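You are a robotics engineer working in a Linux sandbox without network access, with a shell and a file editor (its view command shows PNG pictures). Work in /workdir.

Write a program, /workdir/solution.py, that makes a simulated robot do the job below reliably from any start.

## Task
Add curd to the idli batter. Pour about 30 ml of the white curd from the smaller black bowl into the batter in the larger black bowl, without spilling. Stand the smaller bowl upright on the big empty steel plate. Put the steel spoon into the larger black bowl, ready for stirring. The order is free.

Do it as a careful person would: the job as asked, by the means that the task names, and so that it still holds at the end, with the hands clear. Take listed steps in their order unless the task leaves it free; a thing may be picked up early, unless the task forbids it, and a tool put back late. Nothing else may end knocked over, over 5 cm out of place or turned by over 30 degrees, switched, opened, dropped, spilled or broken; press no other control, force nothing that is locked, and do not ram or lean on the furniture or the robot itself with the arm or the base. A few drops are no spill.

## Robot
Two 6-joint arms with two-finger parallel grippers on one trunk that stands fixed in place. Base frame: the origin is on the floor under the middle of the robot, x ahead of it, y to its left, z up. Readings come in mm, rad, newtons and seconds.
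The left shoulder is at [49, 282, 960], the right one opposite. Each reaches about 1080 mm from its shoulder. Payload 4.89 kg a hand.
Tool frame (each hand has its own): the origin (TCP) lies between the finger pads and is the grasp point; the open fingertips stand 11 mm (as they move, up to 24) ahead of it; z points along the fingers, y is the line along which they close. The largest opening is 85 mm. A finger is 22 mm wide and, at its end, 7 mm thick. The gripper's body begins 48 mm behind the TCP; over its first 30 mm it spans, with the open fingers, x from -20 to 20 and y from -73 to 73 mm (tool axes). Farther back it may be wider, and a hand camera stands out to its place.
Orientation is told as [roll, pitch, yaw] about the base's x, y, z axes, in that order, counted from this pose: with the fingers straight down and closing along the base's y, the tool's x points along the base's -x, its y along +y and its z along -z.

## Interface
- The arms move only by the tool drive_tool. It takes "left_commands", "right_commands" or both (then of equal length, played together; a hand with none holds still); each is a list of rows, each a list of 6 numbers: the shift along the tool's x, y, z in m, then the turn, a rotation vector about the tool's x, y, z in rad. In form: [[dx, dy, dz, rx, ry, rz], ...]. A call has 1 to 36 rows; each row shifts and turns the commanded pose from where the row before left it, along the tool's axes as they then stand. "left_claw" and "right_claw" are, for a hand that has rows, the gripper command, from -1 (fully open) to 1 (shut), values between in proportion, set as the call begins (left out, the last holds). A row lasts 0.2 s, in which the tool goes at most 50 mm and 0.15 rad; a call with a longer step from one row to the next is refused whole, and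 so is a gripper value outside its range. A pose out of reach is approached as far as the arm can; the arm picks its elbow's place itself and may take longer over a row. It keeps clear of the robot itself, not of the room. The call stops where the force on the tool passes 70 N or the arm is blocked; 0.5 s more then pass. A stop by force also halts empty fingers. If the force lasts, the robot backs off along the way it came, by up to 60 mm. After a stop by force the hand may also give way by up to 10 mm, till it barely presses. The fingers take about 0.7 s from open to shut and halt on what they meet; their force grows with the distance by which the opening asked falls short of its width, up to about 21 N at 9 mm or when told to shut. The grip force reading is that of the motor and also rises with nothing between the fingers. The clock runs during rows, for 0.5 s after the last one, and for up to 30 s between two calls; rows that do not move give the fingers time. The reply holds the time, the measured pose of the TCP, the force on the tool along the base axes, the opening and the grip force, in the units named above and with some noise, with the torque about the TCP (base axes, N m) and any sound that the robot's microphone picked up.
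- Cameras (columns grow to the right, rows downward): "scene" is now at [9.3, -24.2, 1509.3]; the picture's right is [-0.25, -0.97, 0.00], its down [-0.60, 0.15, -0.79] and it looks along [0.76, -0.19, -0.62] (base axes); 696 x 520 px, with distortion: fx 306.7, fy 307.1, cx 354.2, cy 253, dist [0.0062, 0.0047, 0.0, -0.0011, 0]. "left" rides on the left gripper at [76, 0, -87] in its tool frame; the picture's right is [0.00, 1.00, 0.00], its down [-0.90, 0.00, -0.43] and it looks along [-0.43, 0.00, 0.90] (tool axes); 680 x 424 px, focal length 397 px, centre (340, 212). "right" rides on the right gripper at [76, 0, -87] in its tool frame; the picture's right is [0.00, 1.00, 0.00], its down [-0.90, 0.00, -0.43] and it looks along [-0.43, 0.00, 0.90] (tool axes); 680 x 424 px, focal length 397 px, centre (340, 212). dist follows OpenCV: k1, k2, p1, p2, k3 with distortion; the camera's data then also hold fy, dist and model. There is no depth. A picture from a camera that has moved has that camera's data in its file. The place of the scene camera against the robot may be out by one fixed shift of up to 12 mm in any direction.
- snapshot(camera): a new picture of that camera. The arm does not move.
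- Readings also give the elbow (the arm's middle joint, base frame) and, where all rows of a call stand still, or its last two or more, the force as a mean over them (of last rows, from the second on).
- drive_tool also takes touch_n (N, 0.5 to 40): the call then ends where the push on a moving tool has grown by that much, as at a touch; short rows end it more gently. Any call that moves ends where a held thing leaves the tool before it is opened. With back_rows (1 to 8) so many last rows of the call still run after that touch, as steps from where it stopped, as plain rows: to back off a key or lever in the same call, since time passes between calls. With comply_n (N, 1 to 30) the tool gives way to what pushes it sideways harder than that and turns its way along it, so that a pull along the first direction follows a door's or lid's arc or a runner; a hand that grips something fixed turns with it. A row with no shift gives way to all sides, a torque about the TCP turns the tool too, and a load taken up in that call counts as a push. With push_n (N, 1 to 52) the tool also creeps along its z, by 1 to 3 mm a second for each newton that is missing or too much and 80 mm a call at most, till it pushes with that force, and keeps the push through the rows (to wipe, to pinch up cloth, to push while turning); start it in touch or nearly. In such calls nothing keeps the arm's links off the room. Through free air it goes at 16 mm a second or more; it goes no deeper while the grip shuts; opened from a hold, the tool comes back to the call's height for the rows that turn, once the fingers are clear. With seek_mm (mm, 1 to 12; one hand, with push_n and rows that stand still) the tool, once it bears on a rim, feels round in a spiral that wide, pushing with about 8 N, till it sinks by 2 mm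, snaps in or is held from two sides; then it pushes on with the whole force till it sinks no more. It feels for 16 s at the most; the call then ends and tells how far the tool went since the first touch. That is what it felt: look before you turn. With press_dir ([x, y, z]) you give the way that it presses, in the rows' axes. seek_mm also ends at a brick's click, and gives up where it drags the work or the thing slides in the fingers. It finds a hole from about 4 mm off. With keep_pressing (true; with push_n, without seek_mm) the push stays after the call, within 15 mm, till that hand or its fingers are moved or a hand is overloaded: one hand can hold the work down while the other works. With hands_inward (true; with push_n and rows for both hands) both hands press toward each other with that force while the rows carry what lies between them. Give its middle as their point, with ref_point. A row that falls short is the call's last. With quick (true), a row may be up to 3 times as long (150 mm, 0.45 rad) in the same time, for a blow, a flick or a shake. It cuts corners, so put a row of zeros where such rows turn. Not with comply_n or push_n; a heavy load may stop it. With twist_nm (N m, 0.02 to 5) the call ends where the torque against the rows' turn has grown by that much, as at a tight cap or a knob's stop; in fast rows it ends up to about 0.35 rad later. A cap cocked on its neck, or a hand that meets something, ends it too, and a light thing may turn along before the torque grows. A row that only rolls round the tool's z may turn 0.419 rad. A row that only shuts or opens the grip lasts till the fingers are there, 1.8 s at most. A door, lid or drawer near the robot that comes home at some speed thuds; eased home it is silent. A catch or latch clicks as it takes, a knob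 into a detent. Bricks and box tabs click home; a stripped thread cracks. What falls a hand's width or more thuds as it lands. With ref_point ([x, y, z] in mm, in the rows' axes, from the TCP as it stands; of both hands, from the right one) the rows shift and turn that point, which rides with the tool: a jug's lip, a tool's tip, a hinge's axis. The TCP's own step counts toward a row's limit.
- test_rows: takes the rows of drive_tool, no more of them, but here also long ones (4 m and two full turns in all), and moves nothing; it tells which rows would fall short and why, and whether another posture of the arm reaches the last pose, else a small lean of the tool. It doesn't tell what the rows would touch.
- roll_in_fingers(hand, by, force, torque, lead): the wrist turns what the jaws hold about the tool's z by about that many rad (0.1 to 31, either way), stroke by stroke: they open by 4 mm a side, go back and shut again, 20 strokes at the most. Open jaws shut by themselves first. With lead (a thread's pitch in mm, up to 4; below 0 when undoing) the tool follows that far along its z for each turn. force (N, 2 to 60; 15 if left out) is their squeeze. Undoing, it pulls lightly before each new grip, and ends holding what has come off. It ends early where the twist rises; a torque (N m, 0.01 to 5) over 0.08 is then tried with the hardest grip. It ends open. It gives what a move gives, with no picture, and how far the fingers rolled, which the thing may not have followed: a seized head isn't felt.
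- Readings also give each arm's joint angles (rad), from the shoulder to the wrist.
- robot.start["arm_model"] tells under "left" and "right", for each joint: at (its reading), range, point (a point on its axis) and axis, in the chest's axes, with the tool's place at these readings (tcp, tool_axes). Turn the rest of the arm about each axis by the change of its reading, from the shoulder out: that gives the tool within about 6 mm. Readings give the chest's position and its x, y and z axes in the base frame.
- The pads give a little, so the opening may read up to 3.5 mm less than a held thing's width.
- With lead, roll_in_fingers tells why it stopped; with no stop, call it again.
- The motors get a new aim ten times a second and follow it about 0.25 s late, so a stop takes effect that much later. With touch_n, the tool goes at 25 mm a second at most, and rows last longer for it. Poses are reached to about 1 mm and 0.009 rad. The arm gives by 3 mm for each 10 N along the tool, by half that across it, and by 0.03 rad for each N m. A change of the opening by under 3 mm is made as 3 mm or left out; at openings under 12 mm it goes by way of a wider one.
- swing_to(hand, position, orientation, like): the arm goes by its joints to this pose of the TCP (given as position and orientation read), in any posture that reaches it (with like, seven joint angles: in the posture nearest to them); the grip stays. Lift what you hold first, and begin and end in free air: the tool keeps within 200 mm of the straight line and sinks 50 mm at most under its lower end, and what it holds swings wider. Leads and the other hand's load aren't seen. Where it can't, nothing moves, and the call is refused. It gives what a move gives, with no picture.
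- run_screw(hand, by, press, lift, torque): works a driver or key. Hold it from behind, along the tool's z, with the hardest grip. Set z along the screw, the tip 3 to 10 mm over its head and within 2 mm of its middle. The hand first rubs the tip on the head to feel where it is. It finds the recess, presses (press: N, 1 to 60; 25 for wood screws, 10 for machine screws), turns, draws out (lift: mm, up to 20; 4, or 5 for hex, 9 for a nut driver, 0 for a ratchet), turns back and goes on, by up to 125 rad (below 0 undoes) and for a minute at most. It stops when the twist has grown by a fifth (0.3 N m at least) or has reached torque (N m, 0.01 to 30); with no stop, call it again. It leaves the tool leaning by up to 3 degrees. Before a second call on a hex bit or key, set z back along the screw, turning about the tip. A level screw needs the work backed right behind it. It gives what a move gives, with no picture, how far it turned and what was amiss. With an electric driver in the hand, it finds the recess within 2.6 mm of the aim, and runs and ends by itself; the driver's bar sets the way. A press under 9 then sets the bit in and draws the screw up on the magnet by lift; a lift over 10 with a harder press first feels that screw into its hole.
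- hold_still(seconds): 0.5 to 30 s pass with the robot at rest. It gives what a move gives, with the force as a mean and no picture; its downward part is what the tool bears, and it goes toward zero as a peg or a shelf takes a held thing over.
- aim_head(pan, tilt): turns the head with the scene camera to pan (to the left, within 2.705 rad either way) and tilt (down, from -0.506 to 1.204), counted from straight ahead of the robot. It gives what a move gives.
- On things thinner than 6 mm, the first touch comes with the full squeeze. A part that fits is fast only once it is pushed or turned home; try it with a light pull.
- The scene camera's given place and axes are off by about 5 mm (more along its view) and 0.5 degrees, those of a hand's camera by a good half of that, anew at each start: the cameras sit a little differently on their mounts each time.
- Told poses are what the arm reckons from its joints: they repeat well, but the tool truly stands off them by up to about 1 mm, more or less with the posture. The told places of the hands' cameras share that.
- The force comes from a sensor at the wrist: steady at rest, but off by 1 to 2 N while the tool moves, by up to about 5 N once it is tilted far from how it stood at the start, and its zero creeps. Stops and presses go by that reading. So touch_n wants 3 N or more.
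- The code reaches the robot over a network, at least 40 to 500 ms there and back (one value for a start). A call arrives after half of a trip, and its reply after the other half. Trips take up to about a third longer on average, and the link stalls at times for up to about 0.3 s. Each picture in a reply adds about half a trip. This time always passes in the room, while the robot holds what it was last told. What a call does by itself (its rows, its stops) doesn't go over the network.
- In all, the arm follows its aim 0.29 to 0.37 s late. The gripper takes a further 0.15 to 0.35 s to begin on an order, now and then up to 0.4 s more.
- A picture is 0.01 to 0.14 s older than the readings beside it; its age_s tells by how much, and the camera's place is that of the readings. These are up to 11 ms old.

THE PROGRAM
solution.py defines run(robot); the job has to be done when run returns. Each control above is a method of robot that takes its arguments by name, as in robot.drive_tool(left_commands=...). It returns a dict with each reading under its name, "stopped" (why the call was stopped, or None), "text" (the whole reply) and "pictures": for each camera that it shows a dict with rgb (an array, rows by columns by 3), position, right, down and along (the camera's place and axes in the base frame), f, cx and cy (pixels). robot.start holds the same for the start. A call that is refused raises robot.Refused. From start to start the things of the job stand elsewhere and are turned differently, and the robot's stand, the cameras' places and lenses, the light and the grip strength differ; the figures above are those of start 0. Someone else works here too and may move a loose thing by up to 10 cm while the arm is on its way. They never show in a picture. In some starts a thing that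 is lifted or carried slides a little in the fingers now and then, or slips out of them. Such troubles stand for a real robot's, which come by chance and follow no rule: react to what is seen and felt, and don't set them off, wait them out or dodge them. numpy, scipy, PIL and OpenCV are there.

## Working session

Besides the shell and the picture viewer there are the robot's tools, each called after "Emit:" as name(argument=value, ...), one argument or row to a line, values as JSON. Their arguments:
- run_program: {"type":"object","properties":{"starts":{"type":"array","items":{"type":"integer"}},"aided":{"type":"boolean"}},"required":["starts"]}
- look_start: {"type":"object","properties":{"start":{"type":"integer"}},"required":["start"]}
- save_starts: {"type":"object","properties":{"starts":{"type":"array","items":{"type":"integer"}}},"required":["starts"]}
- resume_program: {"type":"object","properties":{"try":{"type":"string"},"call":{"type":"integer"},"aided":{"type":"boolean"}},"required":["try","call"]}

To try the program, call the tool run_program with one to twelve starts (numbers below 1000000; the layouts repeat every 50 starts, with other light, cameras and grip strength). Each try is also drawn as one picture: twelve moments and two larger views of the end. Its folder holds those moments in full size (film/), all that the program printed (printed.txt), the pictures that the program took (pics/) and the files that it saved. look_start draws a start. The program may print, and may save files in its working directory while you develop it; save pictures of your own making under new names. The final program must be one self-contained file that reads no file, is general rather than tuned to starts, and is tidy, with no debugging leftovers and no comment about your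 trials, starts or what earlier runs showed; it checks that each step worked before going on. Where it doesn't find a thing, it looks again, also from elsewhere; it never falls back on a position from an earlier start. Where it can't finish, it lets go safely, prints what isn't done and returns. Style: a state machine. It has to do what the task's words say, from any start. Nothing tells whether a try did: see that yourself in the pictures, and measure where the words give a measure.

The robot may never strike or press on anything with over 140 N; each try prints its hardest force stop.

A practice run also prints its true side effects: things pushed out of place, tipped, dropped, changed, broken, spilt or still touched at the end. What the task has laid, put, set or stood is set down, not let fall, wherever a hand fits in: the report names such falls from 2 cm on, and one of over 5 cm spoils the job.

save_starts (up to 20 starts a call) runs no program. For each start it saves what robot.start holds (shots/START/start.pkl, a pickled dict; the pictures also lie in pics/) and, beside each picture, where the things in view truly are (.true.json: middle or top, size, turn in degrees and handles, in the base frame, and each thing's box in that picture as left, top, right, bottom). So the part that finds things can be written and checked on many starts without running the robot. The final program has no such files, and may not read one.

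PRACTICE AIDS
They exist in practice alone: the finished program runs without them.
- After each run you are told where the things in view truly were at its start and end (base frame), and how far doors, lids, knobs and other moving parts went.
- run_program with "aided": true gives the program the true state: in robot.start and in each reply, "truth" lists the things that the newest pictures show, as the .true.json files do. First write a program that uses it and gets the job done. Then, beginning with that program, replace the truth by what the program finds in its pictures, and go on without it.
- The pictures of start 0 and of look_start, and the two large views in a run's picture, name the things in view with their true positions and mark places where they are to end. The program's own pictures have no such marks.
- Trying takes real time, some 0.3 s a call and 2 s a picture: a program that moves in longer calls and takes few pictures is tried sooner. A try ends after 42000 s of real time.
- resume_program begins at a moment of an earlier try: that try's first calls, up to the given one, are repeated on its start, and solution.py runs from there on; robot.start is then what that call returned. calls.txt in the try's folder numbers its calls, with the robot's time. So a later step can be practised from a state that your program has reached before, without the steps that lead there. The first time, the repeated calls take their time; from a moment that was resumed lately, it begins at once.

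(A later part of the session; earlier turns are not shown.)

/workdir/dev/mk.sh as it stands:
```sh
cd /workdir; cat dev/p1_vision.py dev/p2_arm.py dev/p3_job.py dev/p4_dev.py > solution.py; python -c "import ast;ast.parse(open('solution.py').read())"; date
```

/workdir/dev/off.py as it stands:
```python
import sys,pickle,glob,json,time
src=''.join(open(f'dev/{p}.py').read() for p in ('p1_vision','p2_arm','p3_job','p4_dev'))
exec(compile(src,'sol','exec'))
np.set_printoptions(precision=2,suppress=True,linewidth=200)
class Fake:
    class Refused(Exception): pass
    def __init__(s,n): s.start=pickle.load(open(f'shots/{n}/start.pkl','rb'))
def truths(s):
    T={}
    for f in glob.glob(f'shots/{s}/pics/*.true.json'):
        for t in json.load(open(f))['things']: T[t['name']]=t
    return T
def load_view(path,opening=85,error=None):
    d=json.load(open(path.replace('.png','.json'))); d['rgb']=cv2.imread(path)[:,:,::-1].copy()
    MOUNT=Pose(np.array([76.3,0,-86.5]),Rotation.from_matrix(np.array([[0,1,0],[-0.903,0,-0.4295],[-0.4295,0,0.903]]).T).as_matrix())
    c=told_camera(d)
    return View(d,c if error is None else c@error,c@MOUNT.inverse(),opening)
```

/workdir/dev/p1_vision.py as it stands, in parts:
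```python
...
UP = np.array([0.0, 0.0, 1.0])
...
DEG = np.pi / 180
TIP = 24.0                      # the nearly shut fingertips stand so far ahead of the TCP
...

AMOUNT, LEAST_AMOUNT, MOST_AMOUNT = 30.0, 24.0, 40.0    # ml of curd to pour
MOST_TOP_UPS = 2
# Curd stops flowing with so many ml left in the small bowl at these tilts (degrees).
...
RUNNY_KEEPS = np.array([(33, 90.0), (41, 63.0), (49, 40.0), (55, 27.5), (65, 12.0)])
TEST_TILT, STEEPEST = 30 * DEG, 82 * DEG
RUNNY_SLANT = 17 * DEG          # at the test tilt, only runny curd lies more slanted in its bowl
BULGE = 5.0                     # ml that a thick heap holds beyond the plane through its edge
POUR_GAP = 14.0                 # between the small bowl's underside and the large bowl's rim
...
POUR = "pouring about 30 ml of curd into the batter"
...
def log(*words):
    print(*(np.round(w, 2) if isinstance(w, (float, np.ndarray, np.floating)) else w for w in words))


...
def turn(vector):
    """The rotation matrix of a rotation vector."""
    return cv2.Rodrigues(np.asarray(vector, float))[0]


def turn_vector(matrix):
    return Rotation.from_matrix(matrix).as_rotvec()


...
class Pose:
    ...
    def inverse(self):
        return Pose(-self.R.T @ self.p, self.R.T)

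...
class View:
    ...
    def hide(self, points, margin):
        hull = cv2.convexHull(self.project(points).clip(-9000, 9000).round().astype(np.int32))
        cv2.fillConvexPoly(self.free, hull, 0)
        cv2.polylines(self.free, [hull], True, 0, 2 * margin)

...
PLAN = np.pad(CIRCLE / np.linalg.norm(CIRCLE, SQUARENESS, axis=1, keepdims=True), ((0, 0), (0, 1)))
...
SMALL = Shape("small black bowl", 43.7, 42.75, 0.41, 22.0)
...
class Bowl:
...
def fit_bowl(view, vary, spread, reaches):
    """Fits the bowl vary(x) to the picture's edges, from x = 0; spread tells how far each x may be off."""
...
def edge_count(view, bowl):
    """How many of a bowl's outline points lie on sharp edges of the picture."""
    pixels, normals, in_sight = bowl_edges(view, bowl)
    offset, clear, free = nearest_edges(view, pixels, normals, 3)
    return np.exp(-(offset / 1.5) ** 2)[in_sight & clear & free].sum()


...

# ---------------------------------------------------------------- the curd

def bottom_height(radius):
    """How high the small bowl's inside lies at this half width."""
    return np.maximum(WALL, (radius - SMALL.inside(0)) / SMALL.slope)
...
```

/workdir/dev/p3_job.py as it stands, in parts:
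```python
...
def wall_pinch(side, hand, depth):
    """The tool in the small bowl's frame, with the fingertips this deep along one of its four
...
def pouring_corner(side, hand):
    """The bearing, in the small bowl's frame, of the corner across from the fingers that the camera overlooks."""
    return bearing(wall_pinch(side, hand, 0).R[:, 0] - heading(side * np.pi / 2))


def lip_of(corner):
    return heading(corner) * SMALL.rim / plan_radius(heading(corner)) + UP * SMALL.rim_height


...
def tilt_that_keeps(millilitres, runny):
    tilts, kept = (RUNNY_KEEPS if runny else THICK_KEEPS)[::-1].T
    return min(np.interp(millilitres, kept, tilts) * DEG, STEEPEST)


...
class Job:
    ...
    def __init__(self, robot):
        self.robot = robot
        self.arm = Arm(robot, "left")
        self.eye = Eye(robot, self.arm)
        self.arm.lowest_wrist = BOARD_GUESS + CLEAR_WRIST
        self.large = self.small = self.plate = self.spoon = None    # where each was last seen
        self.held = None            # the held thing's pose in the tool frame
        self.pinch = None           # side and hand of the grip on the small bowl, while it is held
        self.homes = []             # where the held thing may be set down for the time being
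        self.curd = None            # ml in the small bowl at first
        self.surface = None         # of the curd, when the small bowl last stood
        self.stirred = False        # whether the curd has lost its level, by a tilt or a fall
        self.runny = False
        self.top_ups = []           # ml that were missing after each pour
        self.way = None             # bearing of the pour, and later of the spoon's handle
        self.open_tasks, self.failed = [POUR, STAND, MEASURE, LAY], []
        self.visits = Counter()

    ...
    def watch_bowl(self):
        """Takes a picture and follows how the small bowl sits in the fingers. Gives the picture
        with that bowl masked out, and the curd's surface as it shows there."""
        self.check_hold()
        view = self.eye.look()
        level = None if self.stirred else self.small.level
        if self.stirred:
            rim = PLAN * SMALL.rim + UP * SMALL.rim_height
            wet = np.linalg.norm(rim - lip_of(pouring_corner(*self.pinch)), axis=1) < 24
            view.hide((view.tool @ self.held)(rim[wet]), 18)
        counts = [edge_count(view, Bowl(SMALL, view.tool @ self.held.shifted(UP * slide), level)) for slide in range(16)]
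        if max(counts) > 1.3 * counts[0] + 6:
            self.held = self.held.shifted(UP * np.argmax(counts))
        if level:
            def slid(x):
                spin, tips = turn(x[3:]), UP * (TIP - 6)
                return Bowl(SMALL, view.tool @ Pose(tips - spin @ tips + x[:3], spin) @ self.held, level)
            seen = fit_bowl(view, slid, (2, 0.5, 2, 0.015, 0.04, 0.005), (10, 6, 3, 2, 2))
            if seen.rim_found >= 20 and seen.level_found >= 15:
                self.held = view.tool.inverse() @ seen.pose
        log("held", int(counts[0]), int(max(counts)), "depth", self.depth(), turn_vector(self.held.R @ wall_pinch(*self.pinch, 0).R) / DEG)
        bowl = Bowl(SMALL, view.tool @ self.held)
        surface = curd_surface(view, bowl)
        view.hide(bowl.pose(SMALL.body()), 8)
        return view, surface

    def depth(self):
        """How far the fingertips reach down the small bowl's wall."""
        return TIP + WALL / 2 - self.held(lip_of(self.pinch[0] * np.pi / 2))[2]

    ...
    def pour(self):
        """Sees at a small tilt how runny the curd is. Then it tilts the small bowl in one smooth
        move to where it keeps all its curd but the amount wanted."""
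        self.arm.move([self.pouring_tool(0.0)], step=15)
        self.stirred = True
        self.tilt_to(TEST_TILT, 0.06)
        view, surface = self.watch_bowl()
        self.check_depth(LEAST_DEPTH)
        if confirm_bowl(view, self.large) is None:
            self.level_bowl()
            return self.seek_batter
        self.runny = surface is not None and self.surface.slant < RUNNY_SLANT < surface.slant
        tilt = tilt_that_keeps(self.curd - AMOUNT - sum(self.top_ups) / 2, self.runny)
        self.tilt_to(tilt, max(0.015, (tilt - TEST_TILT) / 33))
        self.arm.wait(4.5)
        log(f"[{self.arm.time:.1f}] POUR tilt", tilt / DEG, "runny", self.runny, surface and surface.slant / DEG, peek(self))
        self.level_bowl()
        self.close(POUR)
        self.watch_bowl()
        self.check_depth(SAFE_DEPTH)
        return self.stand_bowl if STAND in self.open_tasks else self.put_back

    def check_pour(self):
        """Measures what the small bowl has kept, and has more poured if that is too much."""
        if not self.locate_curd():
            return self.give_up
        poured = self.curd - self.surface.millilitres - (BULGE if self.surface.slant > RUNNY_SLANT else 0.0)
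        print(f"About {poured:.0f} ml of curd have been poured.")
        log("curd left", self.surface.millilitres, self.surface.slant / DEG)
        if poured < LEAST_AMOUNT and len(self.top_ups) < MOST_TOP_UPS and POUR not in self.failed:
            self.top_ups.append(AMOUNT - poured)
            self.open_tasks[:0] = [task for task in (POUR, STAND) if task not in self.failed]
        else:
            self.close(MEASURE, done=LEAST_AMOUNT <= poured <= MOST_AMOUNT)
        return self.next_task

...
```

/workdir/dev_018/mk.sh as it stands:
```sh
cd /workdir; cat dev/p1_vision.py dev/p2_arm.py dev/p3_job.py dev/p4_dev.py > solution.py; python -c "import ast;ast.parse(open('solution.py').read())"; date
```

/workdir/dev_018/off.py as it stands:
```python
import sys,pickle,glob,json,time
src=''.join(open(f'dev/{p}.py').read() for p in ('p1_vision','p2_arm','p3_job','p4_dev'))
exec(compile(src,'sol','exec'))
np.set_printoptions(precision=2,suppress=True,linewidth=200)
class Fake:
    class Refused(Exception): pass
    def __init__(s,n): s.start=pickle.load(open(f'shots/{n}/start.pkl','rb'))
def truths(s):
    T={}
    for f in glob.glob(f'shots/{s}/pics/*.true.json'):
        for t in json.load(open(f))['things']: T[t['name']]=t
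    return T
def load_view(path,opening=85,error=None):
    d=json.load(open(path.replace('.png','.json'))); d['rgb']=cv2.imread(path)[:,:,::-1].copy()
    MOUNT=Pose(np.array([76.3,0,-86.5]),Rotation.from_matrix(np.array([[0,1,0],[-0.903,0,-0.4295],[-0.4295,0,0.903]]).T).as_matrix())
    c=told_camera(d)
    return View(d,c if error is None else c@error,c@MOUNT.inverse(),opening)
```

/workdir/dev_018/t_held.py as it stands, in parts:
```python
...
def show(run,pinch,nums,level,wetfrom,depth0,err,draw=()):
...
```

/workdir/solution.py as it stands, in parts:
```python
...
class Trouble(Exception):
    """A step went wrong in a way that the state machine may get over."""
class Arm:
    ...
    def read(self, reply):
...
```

View /workdir/m.png

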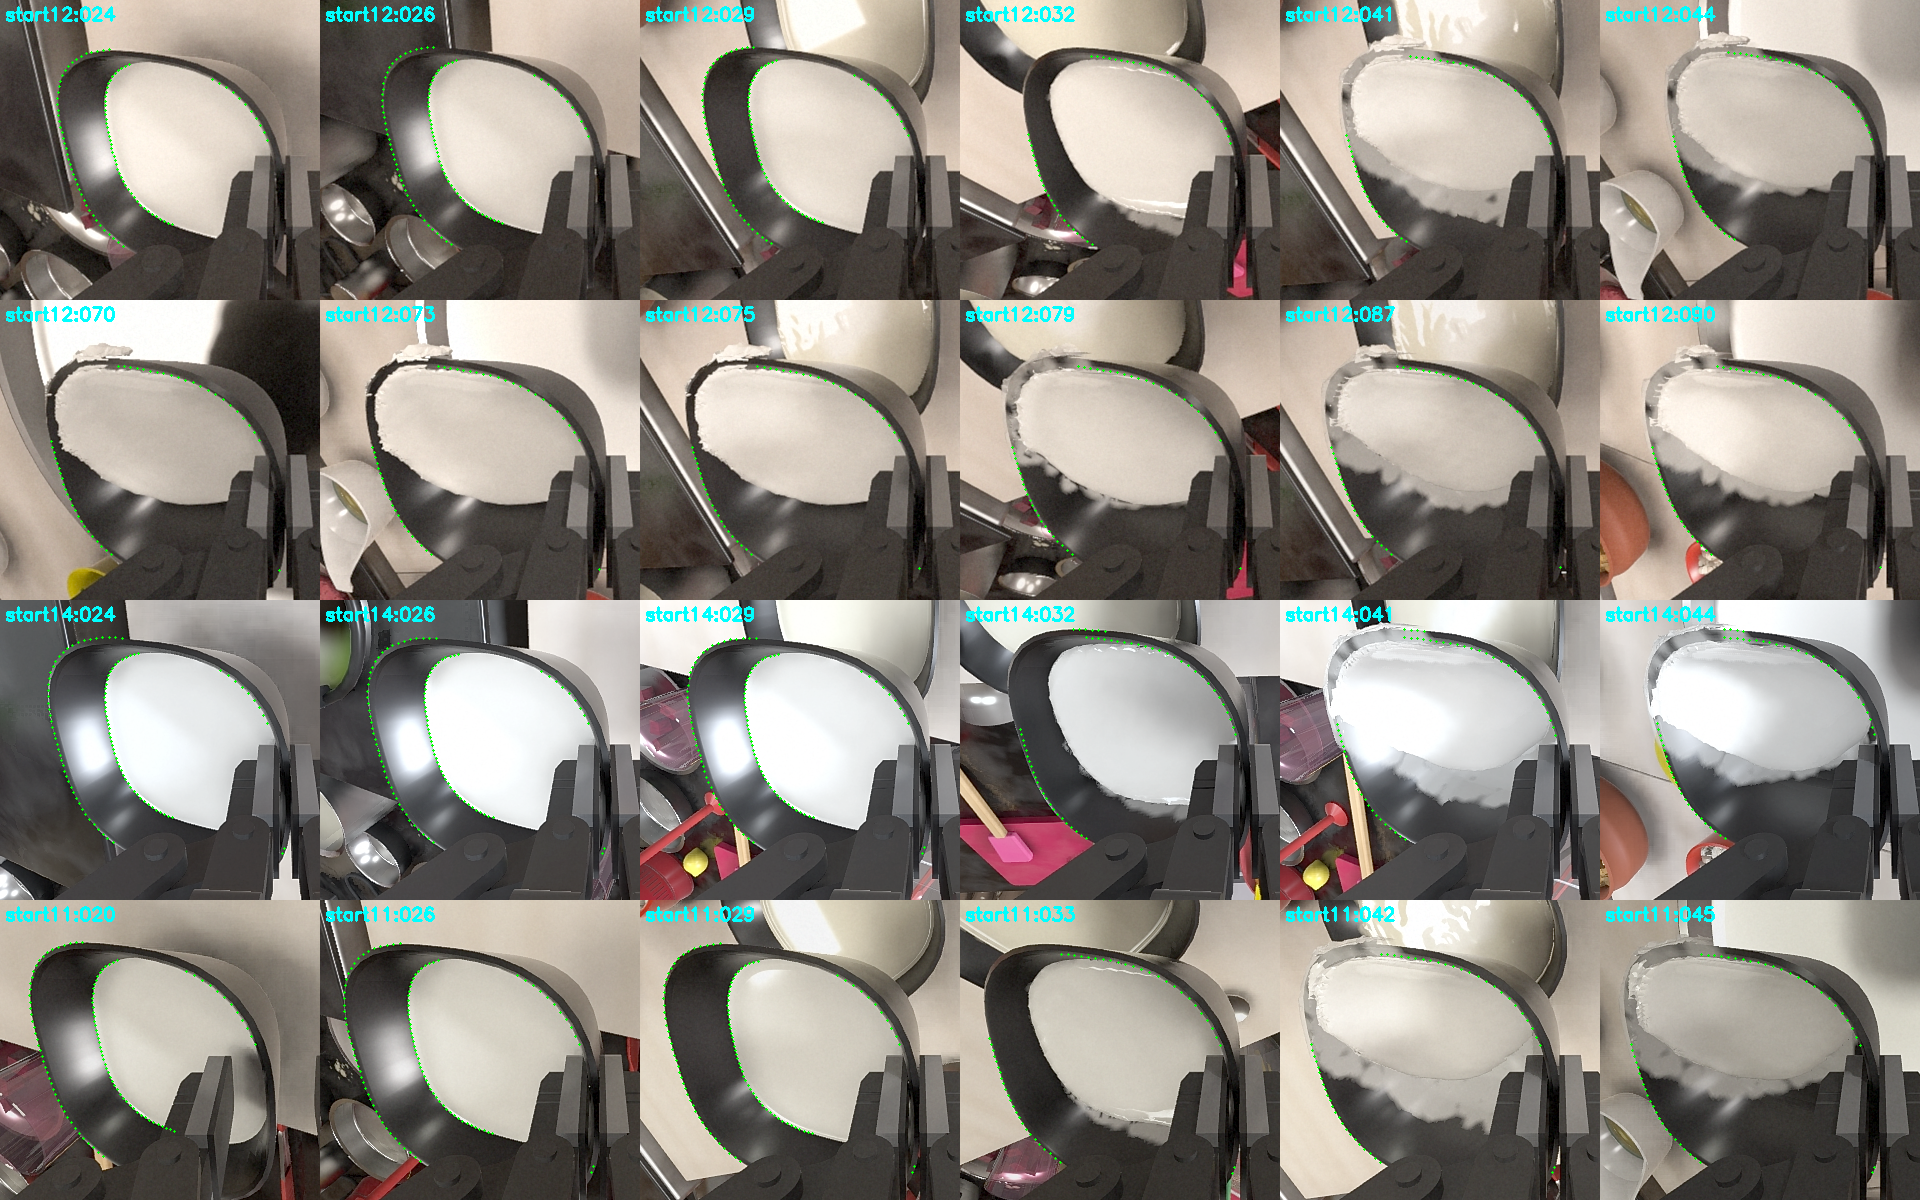

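```bash
cd /workdir; cat > dev/track.py <<'E'
def track(view, held, level, pinch, wet):
    if wet:
        rim = PLAN * SMALL.rim + UP * SMALL.rim_height
        near = np.linalg.norm(rim - lip_of(pouring_corner(*pinch)), axis=1) < 24
        view.hide((view.tool @ held)(rim[near]), 14)
    down = -view.tool.R[2] * (1, 0, 1)
    down /= np.linalg.norm(down)
    def moved(x, slide):
        spin, tips = turn(x[3:6]), UP * (TIP - 6)
        return Bowl(SMALL, view.tool @ Pose(tips - spin @ tips + x[:3] + down * (slide + x[6]), spin) @ held, level)
    fits = [fit_bowl(view, lambda x: moved(x, slide), (0.5, 0.4, 0.5, 0.01, 0.005, 0.004, 4.0), (7, 4, 2, 2)) for slide in (0, 3, 6, 9, 12, 15)]
    counts = [edge_count(view, b) for b in fits]
    k = next(k for k, c in enumerate(counts) if c >= 0.85 * max(counts))
    return (view.tool.inverse() @ fits[k].pose if counts[k] > 10 else held), [int(c) for c in counts]
E
python3 dev/t_track.py 019_start12 019_start14 019_start11 019_start13 019_start7 019_start8 | sed 's/old off \[[^]]*\]//' | cut -c1-110
```

```text
-- 019_start12
024 [60, 60, 60, 61, 3, 3]  new off [ 1.4 -0.3 -0.8] tilt 1 0.3 depth 16.6 0.08s
026 [52, 52, 52, 52, 51, 4]  new off [ 1.3 -0.3 -0.6] tilt 1 0.3 depth 13.2 0.08s
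029 [94, 94, 95, 95, 95, 94]  new off [ 0.7  0.1 -1.4] tilt 1 0.4 depth 12.9 0.08s
032 [32, 32, 1, 1, 1, 1]  new off [ 1.2 -0.3 -0.9] tilt 30 29.9 depth 13.1 0.08s
041 [33, 33, 33, 33, 0, 0]  new off [ 0.8 -0.8 -0.8] tilt 1 0.3 depth 13.5 0.08s
044 [39, 39, 39, 39, 39, 39]  new off [ 1.4 -0.4 -1.1] tilt 1 0.3 depth 10.3 0.08s
-- 019_start12
070 [31, 0, 0, 1, 1, 1]  new off [ 0.8 -1.2  0.3] tilt 1 0.4 depth 25.5 0.09s
073 [33, 33, 33, 0, 0, 0]  new off [ 1.4 -0.4  0.4] tilt 1 0.5 depth 25.1 0.08s
075 [30, 30, 31, 0, 0, 0]  new off [ 0.8 -1.2 -0.4] tilt 1 0.5 depth 24.9 0.08s
079 [27, 27, 0, 1, 1, 1]  new off [ 0.8 -0.8  0.2] tilt 28 29.2 depth 24.8 0.08s
087 [35, 35, 36, 0, 0, 0]  new off [ 1.3 -0.6 -0. ] tilt 1 0.7 depth 24.7 0.09s
090 [37, 37, 37, 0, 0, 0]  new off [ 1.5 -0.6 -0.8] tilt 2 1.3 depth 24.4 0.09s
-- 019_start14
024 [46, 46, 47, 12, 12, 7]  new off [ 1.3 -1.  -1.5] tilt 2 1.0 depth 18.6 0.08s
026 [51, 51, 52, 52, 24, 5]  new off [ 1.3 -0.9 -2.3] tilt 2 1.7 depth 17.8 0.08s
029 [74, 74, 74, 74, 74, 7]  new off [ 1.6 -0.4 -2.9] tilt 2 1.9 depth 17.6 0.08s
032 [14, 31, 31, 30, 1, 1]  new off [ 3.  -0.1 -3.9] tilt 28 30.2 depth 13.7 0.08s
041 [26, 26, 26, 26, 0, 0]  new off [ 2.7 -0.3 -4. ] tilt 2 0.3 depth 14.4 0.08s
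044 [35, 35, 35, 35, 0, 0]  new off [ 2.7 -0.  -3.7] tilt 2 0.2 depth 13.9 0.08s
-- 019_start11
020 [88, 88, 88, 88, 88, 12]  new off [-1.1 -0.2 -1.1] tilt 2 0.4 depth 19.3 0.08s
026 [67, 67, 16, 15, 15, 3]  new off [-1.1  0.2  0.9] tilt 2 1.4 depth 19.8 0.08s
029 [98, 98, 98, 98, 98, 3]  new off [-0.6  0.2 -0. ] tilt 1 0.2 depth 19.5 0.09s
033 [36, 36, 2, 1, 1, 0]  new off [-0.7 -0.1  0.4] tilt 29 29.8 depth 19.6 0.08s
042 [38, 38, 38, 1, 0, 0]  new off [-0.2 -0.3  0.7] tilt 1 0.2 depth 19.5 0.08s
045 [34, 35, 35, 1, 0, 0]  new off [-0.4 -0.   0.7] tilt 1 0.3 depth 19.4 0.08s
-- 019_start13
020 [69, 69, 69, 69, 69, 3]  new off [ 0.5 -1.  -1.2] tilt 1 0.3 depth 17.0 0.11s
026 [62, 62, 63, 63, 60, 2]  new off [-0.4 -1.1 -0.3] tilt 1 0.3 depth 17.4 0.11s
029 [87, 87, 87, 87, 87, 5]  new off [-0.3 -0.6  0.3] tilt 1 0.4 depth 17.0 0.08s
032 [34, 34, 34, 0, 0, 0]  new off [-0.1 -0.3  0.1] tilt 29 29.7 depth 17.1 0.08s
041 [26, 26, 15, 11, 0, 0]  new off [ 1.2 -0.1  2.2] tilt 3 0.5 depth 17.2 0.08s
043 [23, 26, 26, 23, 0, 0]  new off [ 1.4 -0.   0.8] tilt 3 0.9 depth 16.2 0.08s
-- 019_start7
024 [72, 72, 72, 73, 73, 4]  new off [ 0.4  0.4 -0.5] tilt 1 0.5 depth 14.9 0.08s
026 [53, 54, 54, 55, 4, 1]  new off [ 1.   0.6 -1. ] tilt 1 0.7 depth 14.7 0.08s
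029 [89, 89, 89, 89, 89, 3]  new off [ 0.8  0.6 -0.9] tilt 1 0.5 depth 14.7 0.10s
032 [34, 34, 1, 1, 1, 1]  new off [ 0.5  0.3 -0.7] tilt 30 29.9 depth 15.0 0.10s
041 [45, 45, 45, 21, 0, 0]  new off [ 1.3  0.2 -0.3] tilt 1 0.4 depth 15.1 0.08s
044 [43, 43, 44, 42, 0, 0]  new off [ 1.  -0.1 -0.7] tilt 1 0.6 depth 15.0 0.08s
-- 019_start8
024 [61, 62, 63, 62, 62, 10]  new off [ 0.6 -0.2 -1.4] tilt 1 0.8 depth 15.1 0.08s
026 [69, 69, 69, 69, 69, 2]  new off [ 0.5 -0.5 -0.7] tilt 1 0.9 depth 15.4 0.08s
029 [88, 88, 87, 88, 89, 89]  new off [ 0.2 -0.4 -0.5] tilt 0 0.2 depth 15.7 0.08s
032 [32, 32, 1, 1, 0, 0]  new off [ 0.  -0.3 -0.7] tilt 30 30.0 depth 16.0 0.09s
041 [40, 40, 40, 40, 0, 0]  new off [-0.5 -0.7 -0.5] tilt 1 0.3 depth 16.2 0.08s
044 [41, 41, 41, 41, 0, 0]  new off [-0.1 -0.9 -0.2] tilt 1 0.3 depth 16.0 0.08s
```

```bash
cd /workdir; python3 - <<'E'
def sub(s,a,b,n=1):
    assert s.count(a)>=1,a
    return s.replace(a,b) if n==0 else s.replace(a,b,n)
s=open('dev/p1_vision.py').read()
a=s.index('MOST_TOP_UPS = 2'); b=s.index('TEST_TILT, STEEPEST')
s=s[:a]+'''POUR_AIMS = (30.0, 30.0, 35.0)  # ml in all that the first pour and each further one aim at
# Curd stops flowing with so many ml left in the small bowl at these tilts (degrees).
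THICK_KEEPS = np.array([(42, 95.0), (50, 78.0), (54.5, 70.0), (58, 64.0), (64, 56.0), (72, 47.5), (82, 39.0)])
RUNNY_KEEPS = np.array([(33, 80.0), (38.5, 63.5), (41, 57.0), (48, 41.0), (55.5, 27.5)])
'''+s[b:]
s=sub(s,'BULGE = 5.0','BULGE = 5.5')
s=sub(s,'''

# ---------------------------------------------------------------- the curd
''','''

def follow_held_bowl(view, held, level):
    """The small bowl's pose in the tool frame, after any slide between the pads; None if it doesn't show."""
    tips = UP * (TIP - 6)

    def fit(way, slide):
        def vary(x):
            spin = turn(x[3:6])
            return Bowl(SMALL, view.tool @ Pose(tips - spin @ tips + x[:3] + way * (slide + x[6]), spin) @ held, level)
        return fit_bowl(view, vary, (0.5, 0.4, 0.5, 0.01, 0.005, 0.004, 4.0), (7, 4, 2, 2))

    ways = [np.array([np.sin(angle), 0.0, np.cos(angle)]) for angle in (0.0, 0.4, 0.8)]
    steepest_first = sorted(ways, key=lambda way: view.tool.R[2] @ way)
    fits = [fit(way, slide) for way in steepest_first for slide in (0, 3, 6, 9, 12, 15)]
    counts = np.array([edge_count(view, bowl) for bowl in fits])
    log("follow", counts.astype(int))
    if counts.max() < 10:
        return None
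    return view.tool.inverse() @ fits[np.argmax(counts > 0.85 * counts.max())].pose


# ---------------------------------------------------------------- the curd
''')
open('dev/p1_vision.py','w').write(s)

s=open('dev/p3_job.py').read()
a=s.index("        level = None if self.stirred else self.small.level\n        if self.stirred:\n            rim"); b=s.index('        bowl = Bowl(SMALL, view.tool @ self.held)\n        surface')
s=s[:a]+'''        if self.stirred:
            rim = PLAN * SMALL.rim + UP * SMALL.rim_height
            wet = np.linalg.norm(rim - lip_of(pouring_corner(*self.pinch)), axis=1) < 24
            view.hide((view.tool @ self.held)(rim[wet]), 14)
        held = follow_held_bowl(view, self.held, None if self.stirred else self.small.level)
        if held is None:
            raise Trouble("the small bowl is not seen in the fingers as it was")
        self.held = held
        log("held depth", self.depth(), turn_vector(self.held.R @ wall_pinch(*self.pinch, 0).R) / DEG)
'''+s[b:]
s=sub(s,'''        self.runny = False
        self.top_ups = []           # ml that were missing after each pour
''','''        self.pour_aims = list(POUR_AIMS)
''')
s=sub(s,'''        self.runny = surface is not None and self.surface.slant < RUNNY_SLANT < surface.slant
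        tilt = tilt_that_keeps(self.curd - AMOUNT - sum(self.top_ups) / 2, self.runny)
''','''        runny = self.surface.slant < RUNNY_SLANT and (surface is None or surface.slant > RUNNY_SLANT)
        tilt = tilt_that_keeps(self.curd - self.pour_aims[0], runny)
''')
s=sub(s,'"runny", self.runny,','"runny", runny,')
s=sub(s,'''        if poured < LEAST_AMOUNT and len(self.top_ups) < MOST_TOP_UPS and POUR not in self.failed:
            self.top_ups.append(AMOUNT - poured)
''','''        self.pour_aims.pop(0)
        if poured < LEAST_AMOUNT and self.pour_aims and POUR not in self.failed:
''')
open('dev/p3_job.py','w').write(s)
s=open('dev/p1_vision.py').read()
s=sub(s,'AMOUNT, LEAST_AMOUNT, MOST_AMOUNT = 30.0, 24.0, 40.0    # ml of curd to pour','LEAST_AMOUNT, MOST_AMOUNT = 24.0, 40.0      # ml that pass as about 30')
open('dev/p1_vision.py','w').write(s)
E
sh dev/mk.sh; grep -n "AMOUNT" solution.py
```

```text
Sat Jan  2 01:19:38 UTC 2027
34:LEAST_AMOUNT, MOST_AMOUNT = 24.0, 40.0      # ml that pass as about 30
1230:        if poured < LEAST_AMOUNT and self.pour_aims and POUR not in self.failed:
1233:            self.close(MEASURE, done=LEAST_AMOUNT <= poured <= MOST_AMOUNT)
```

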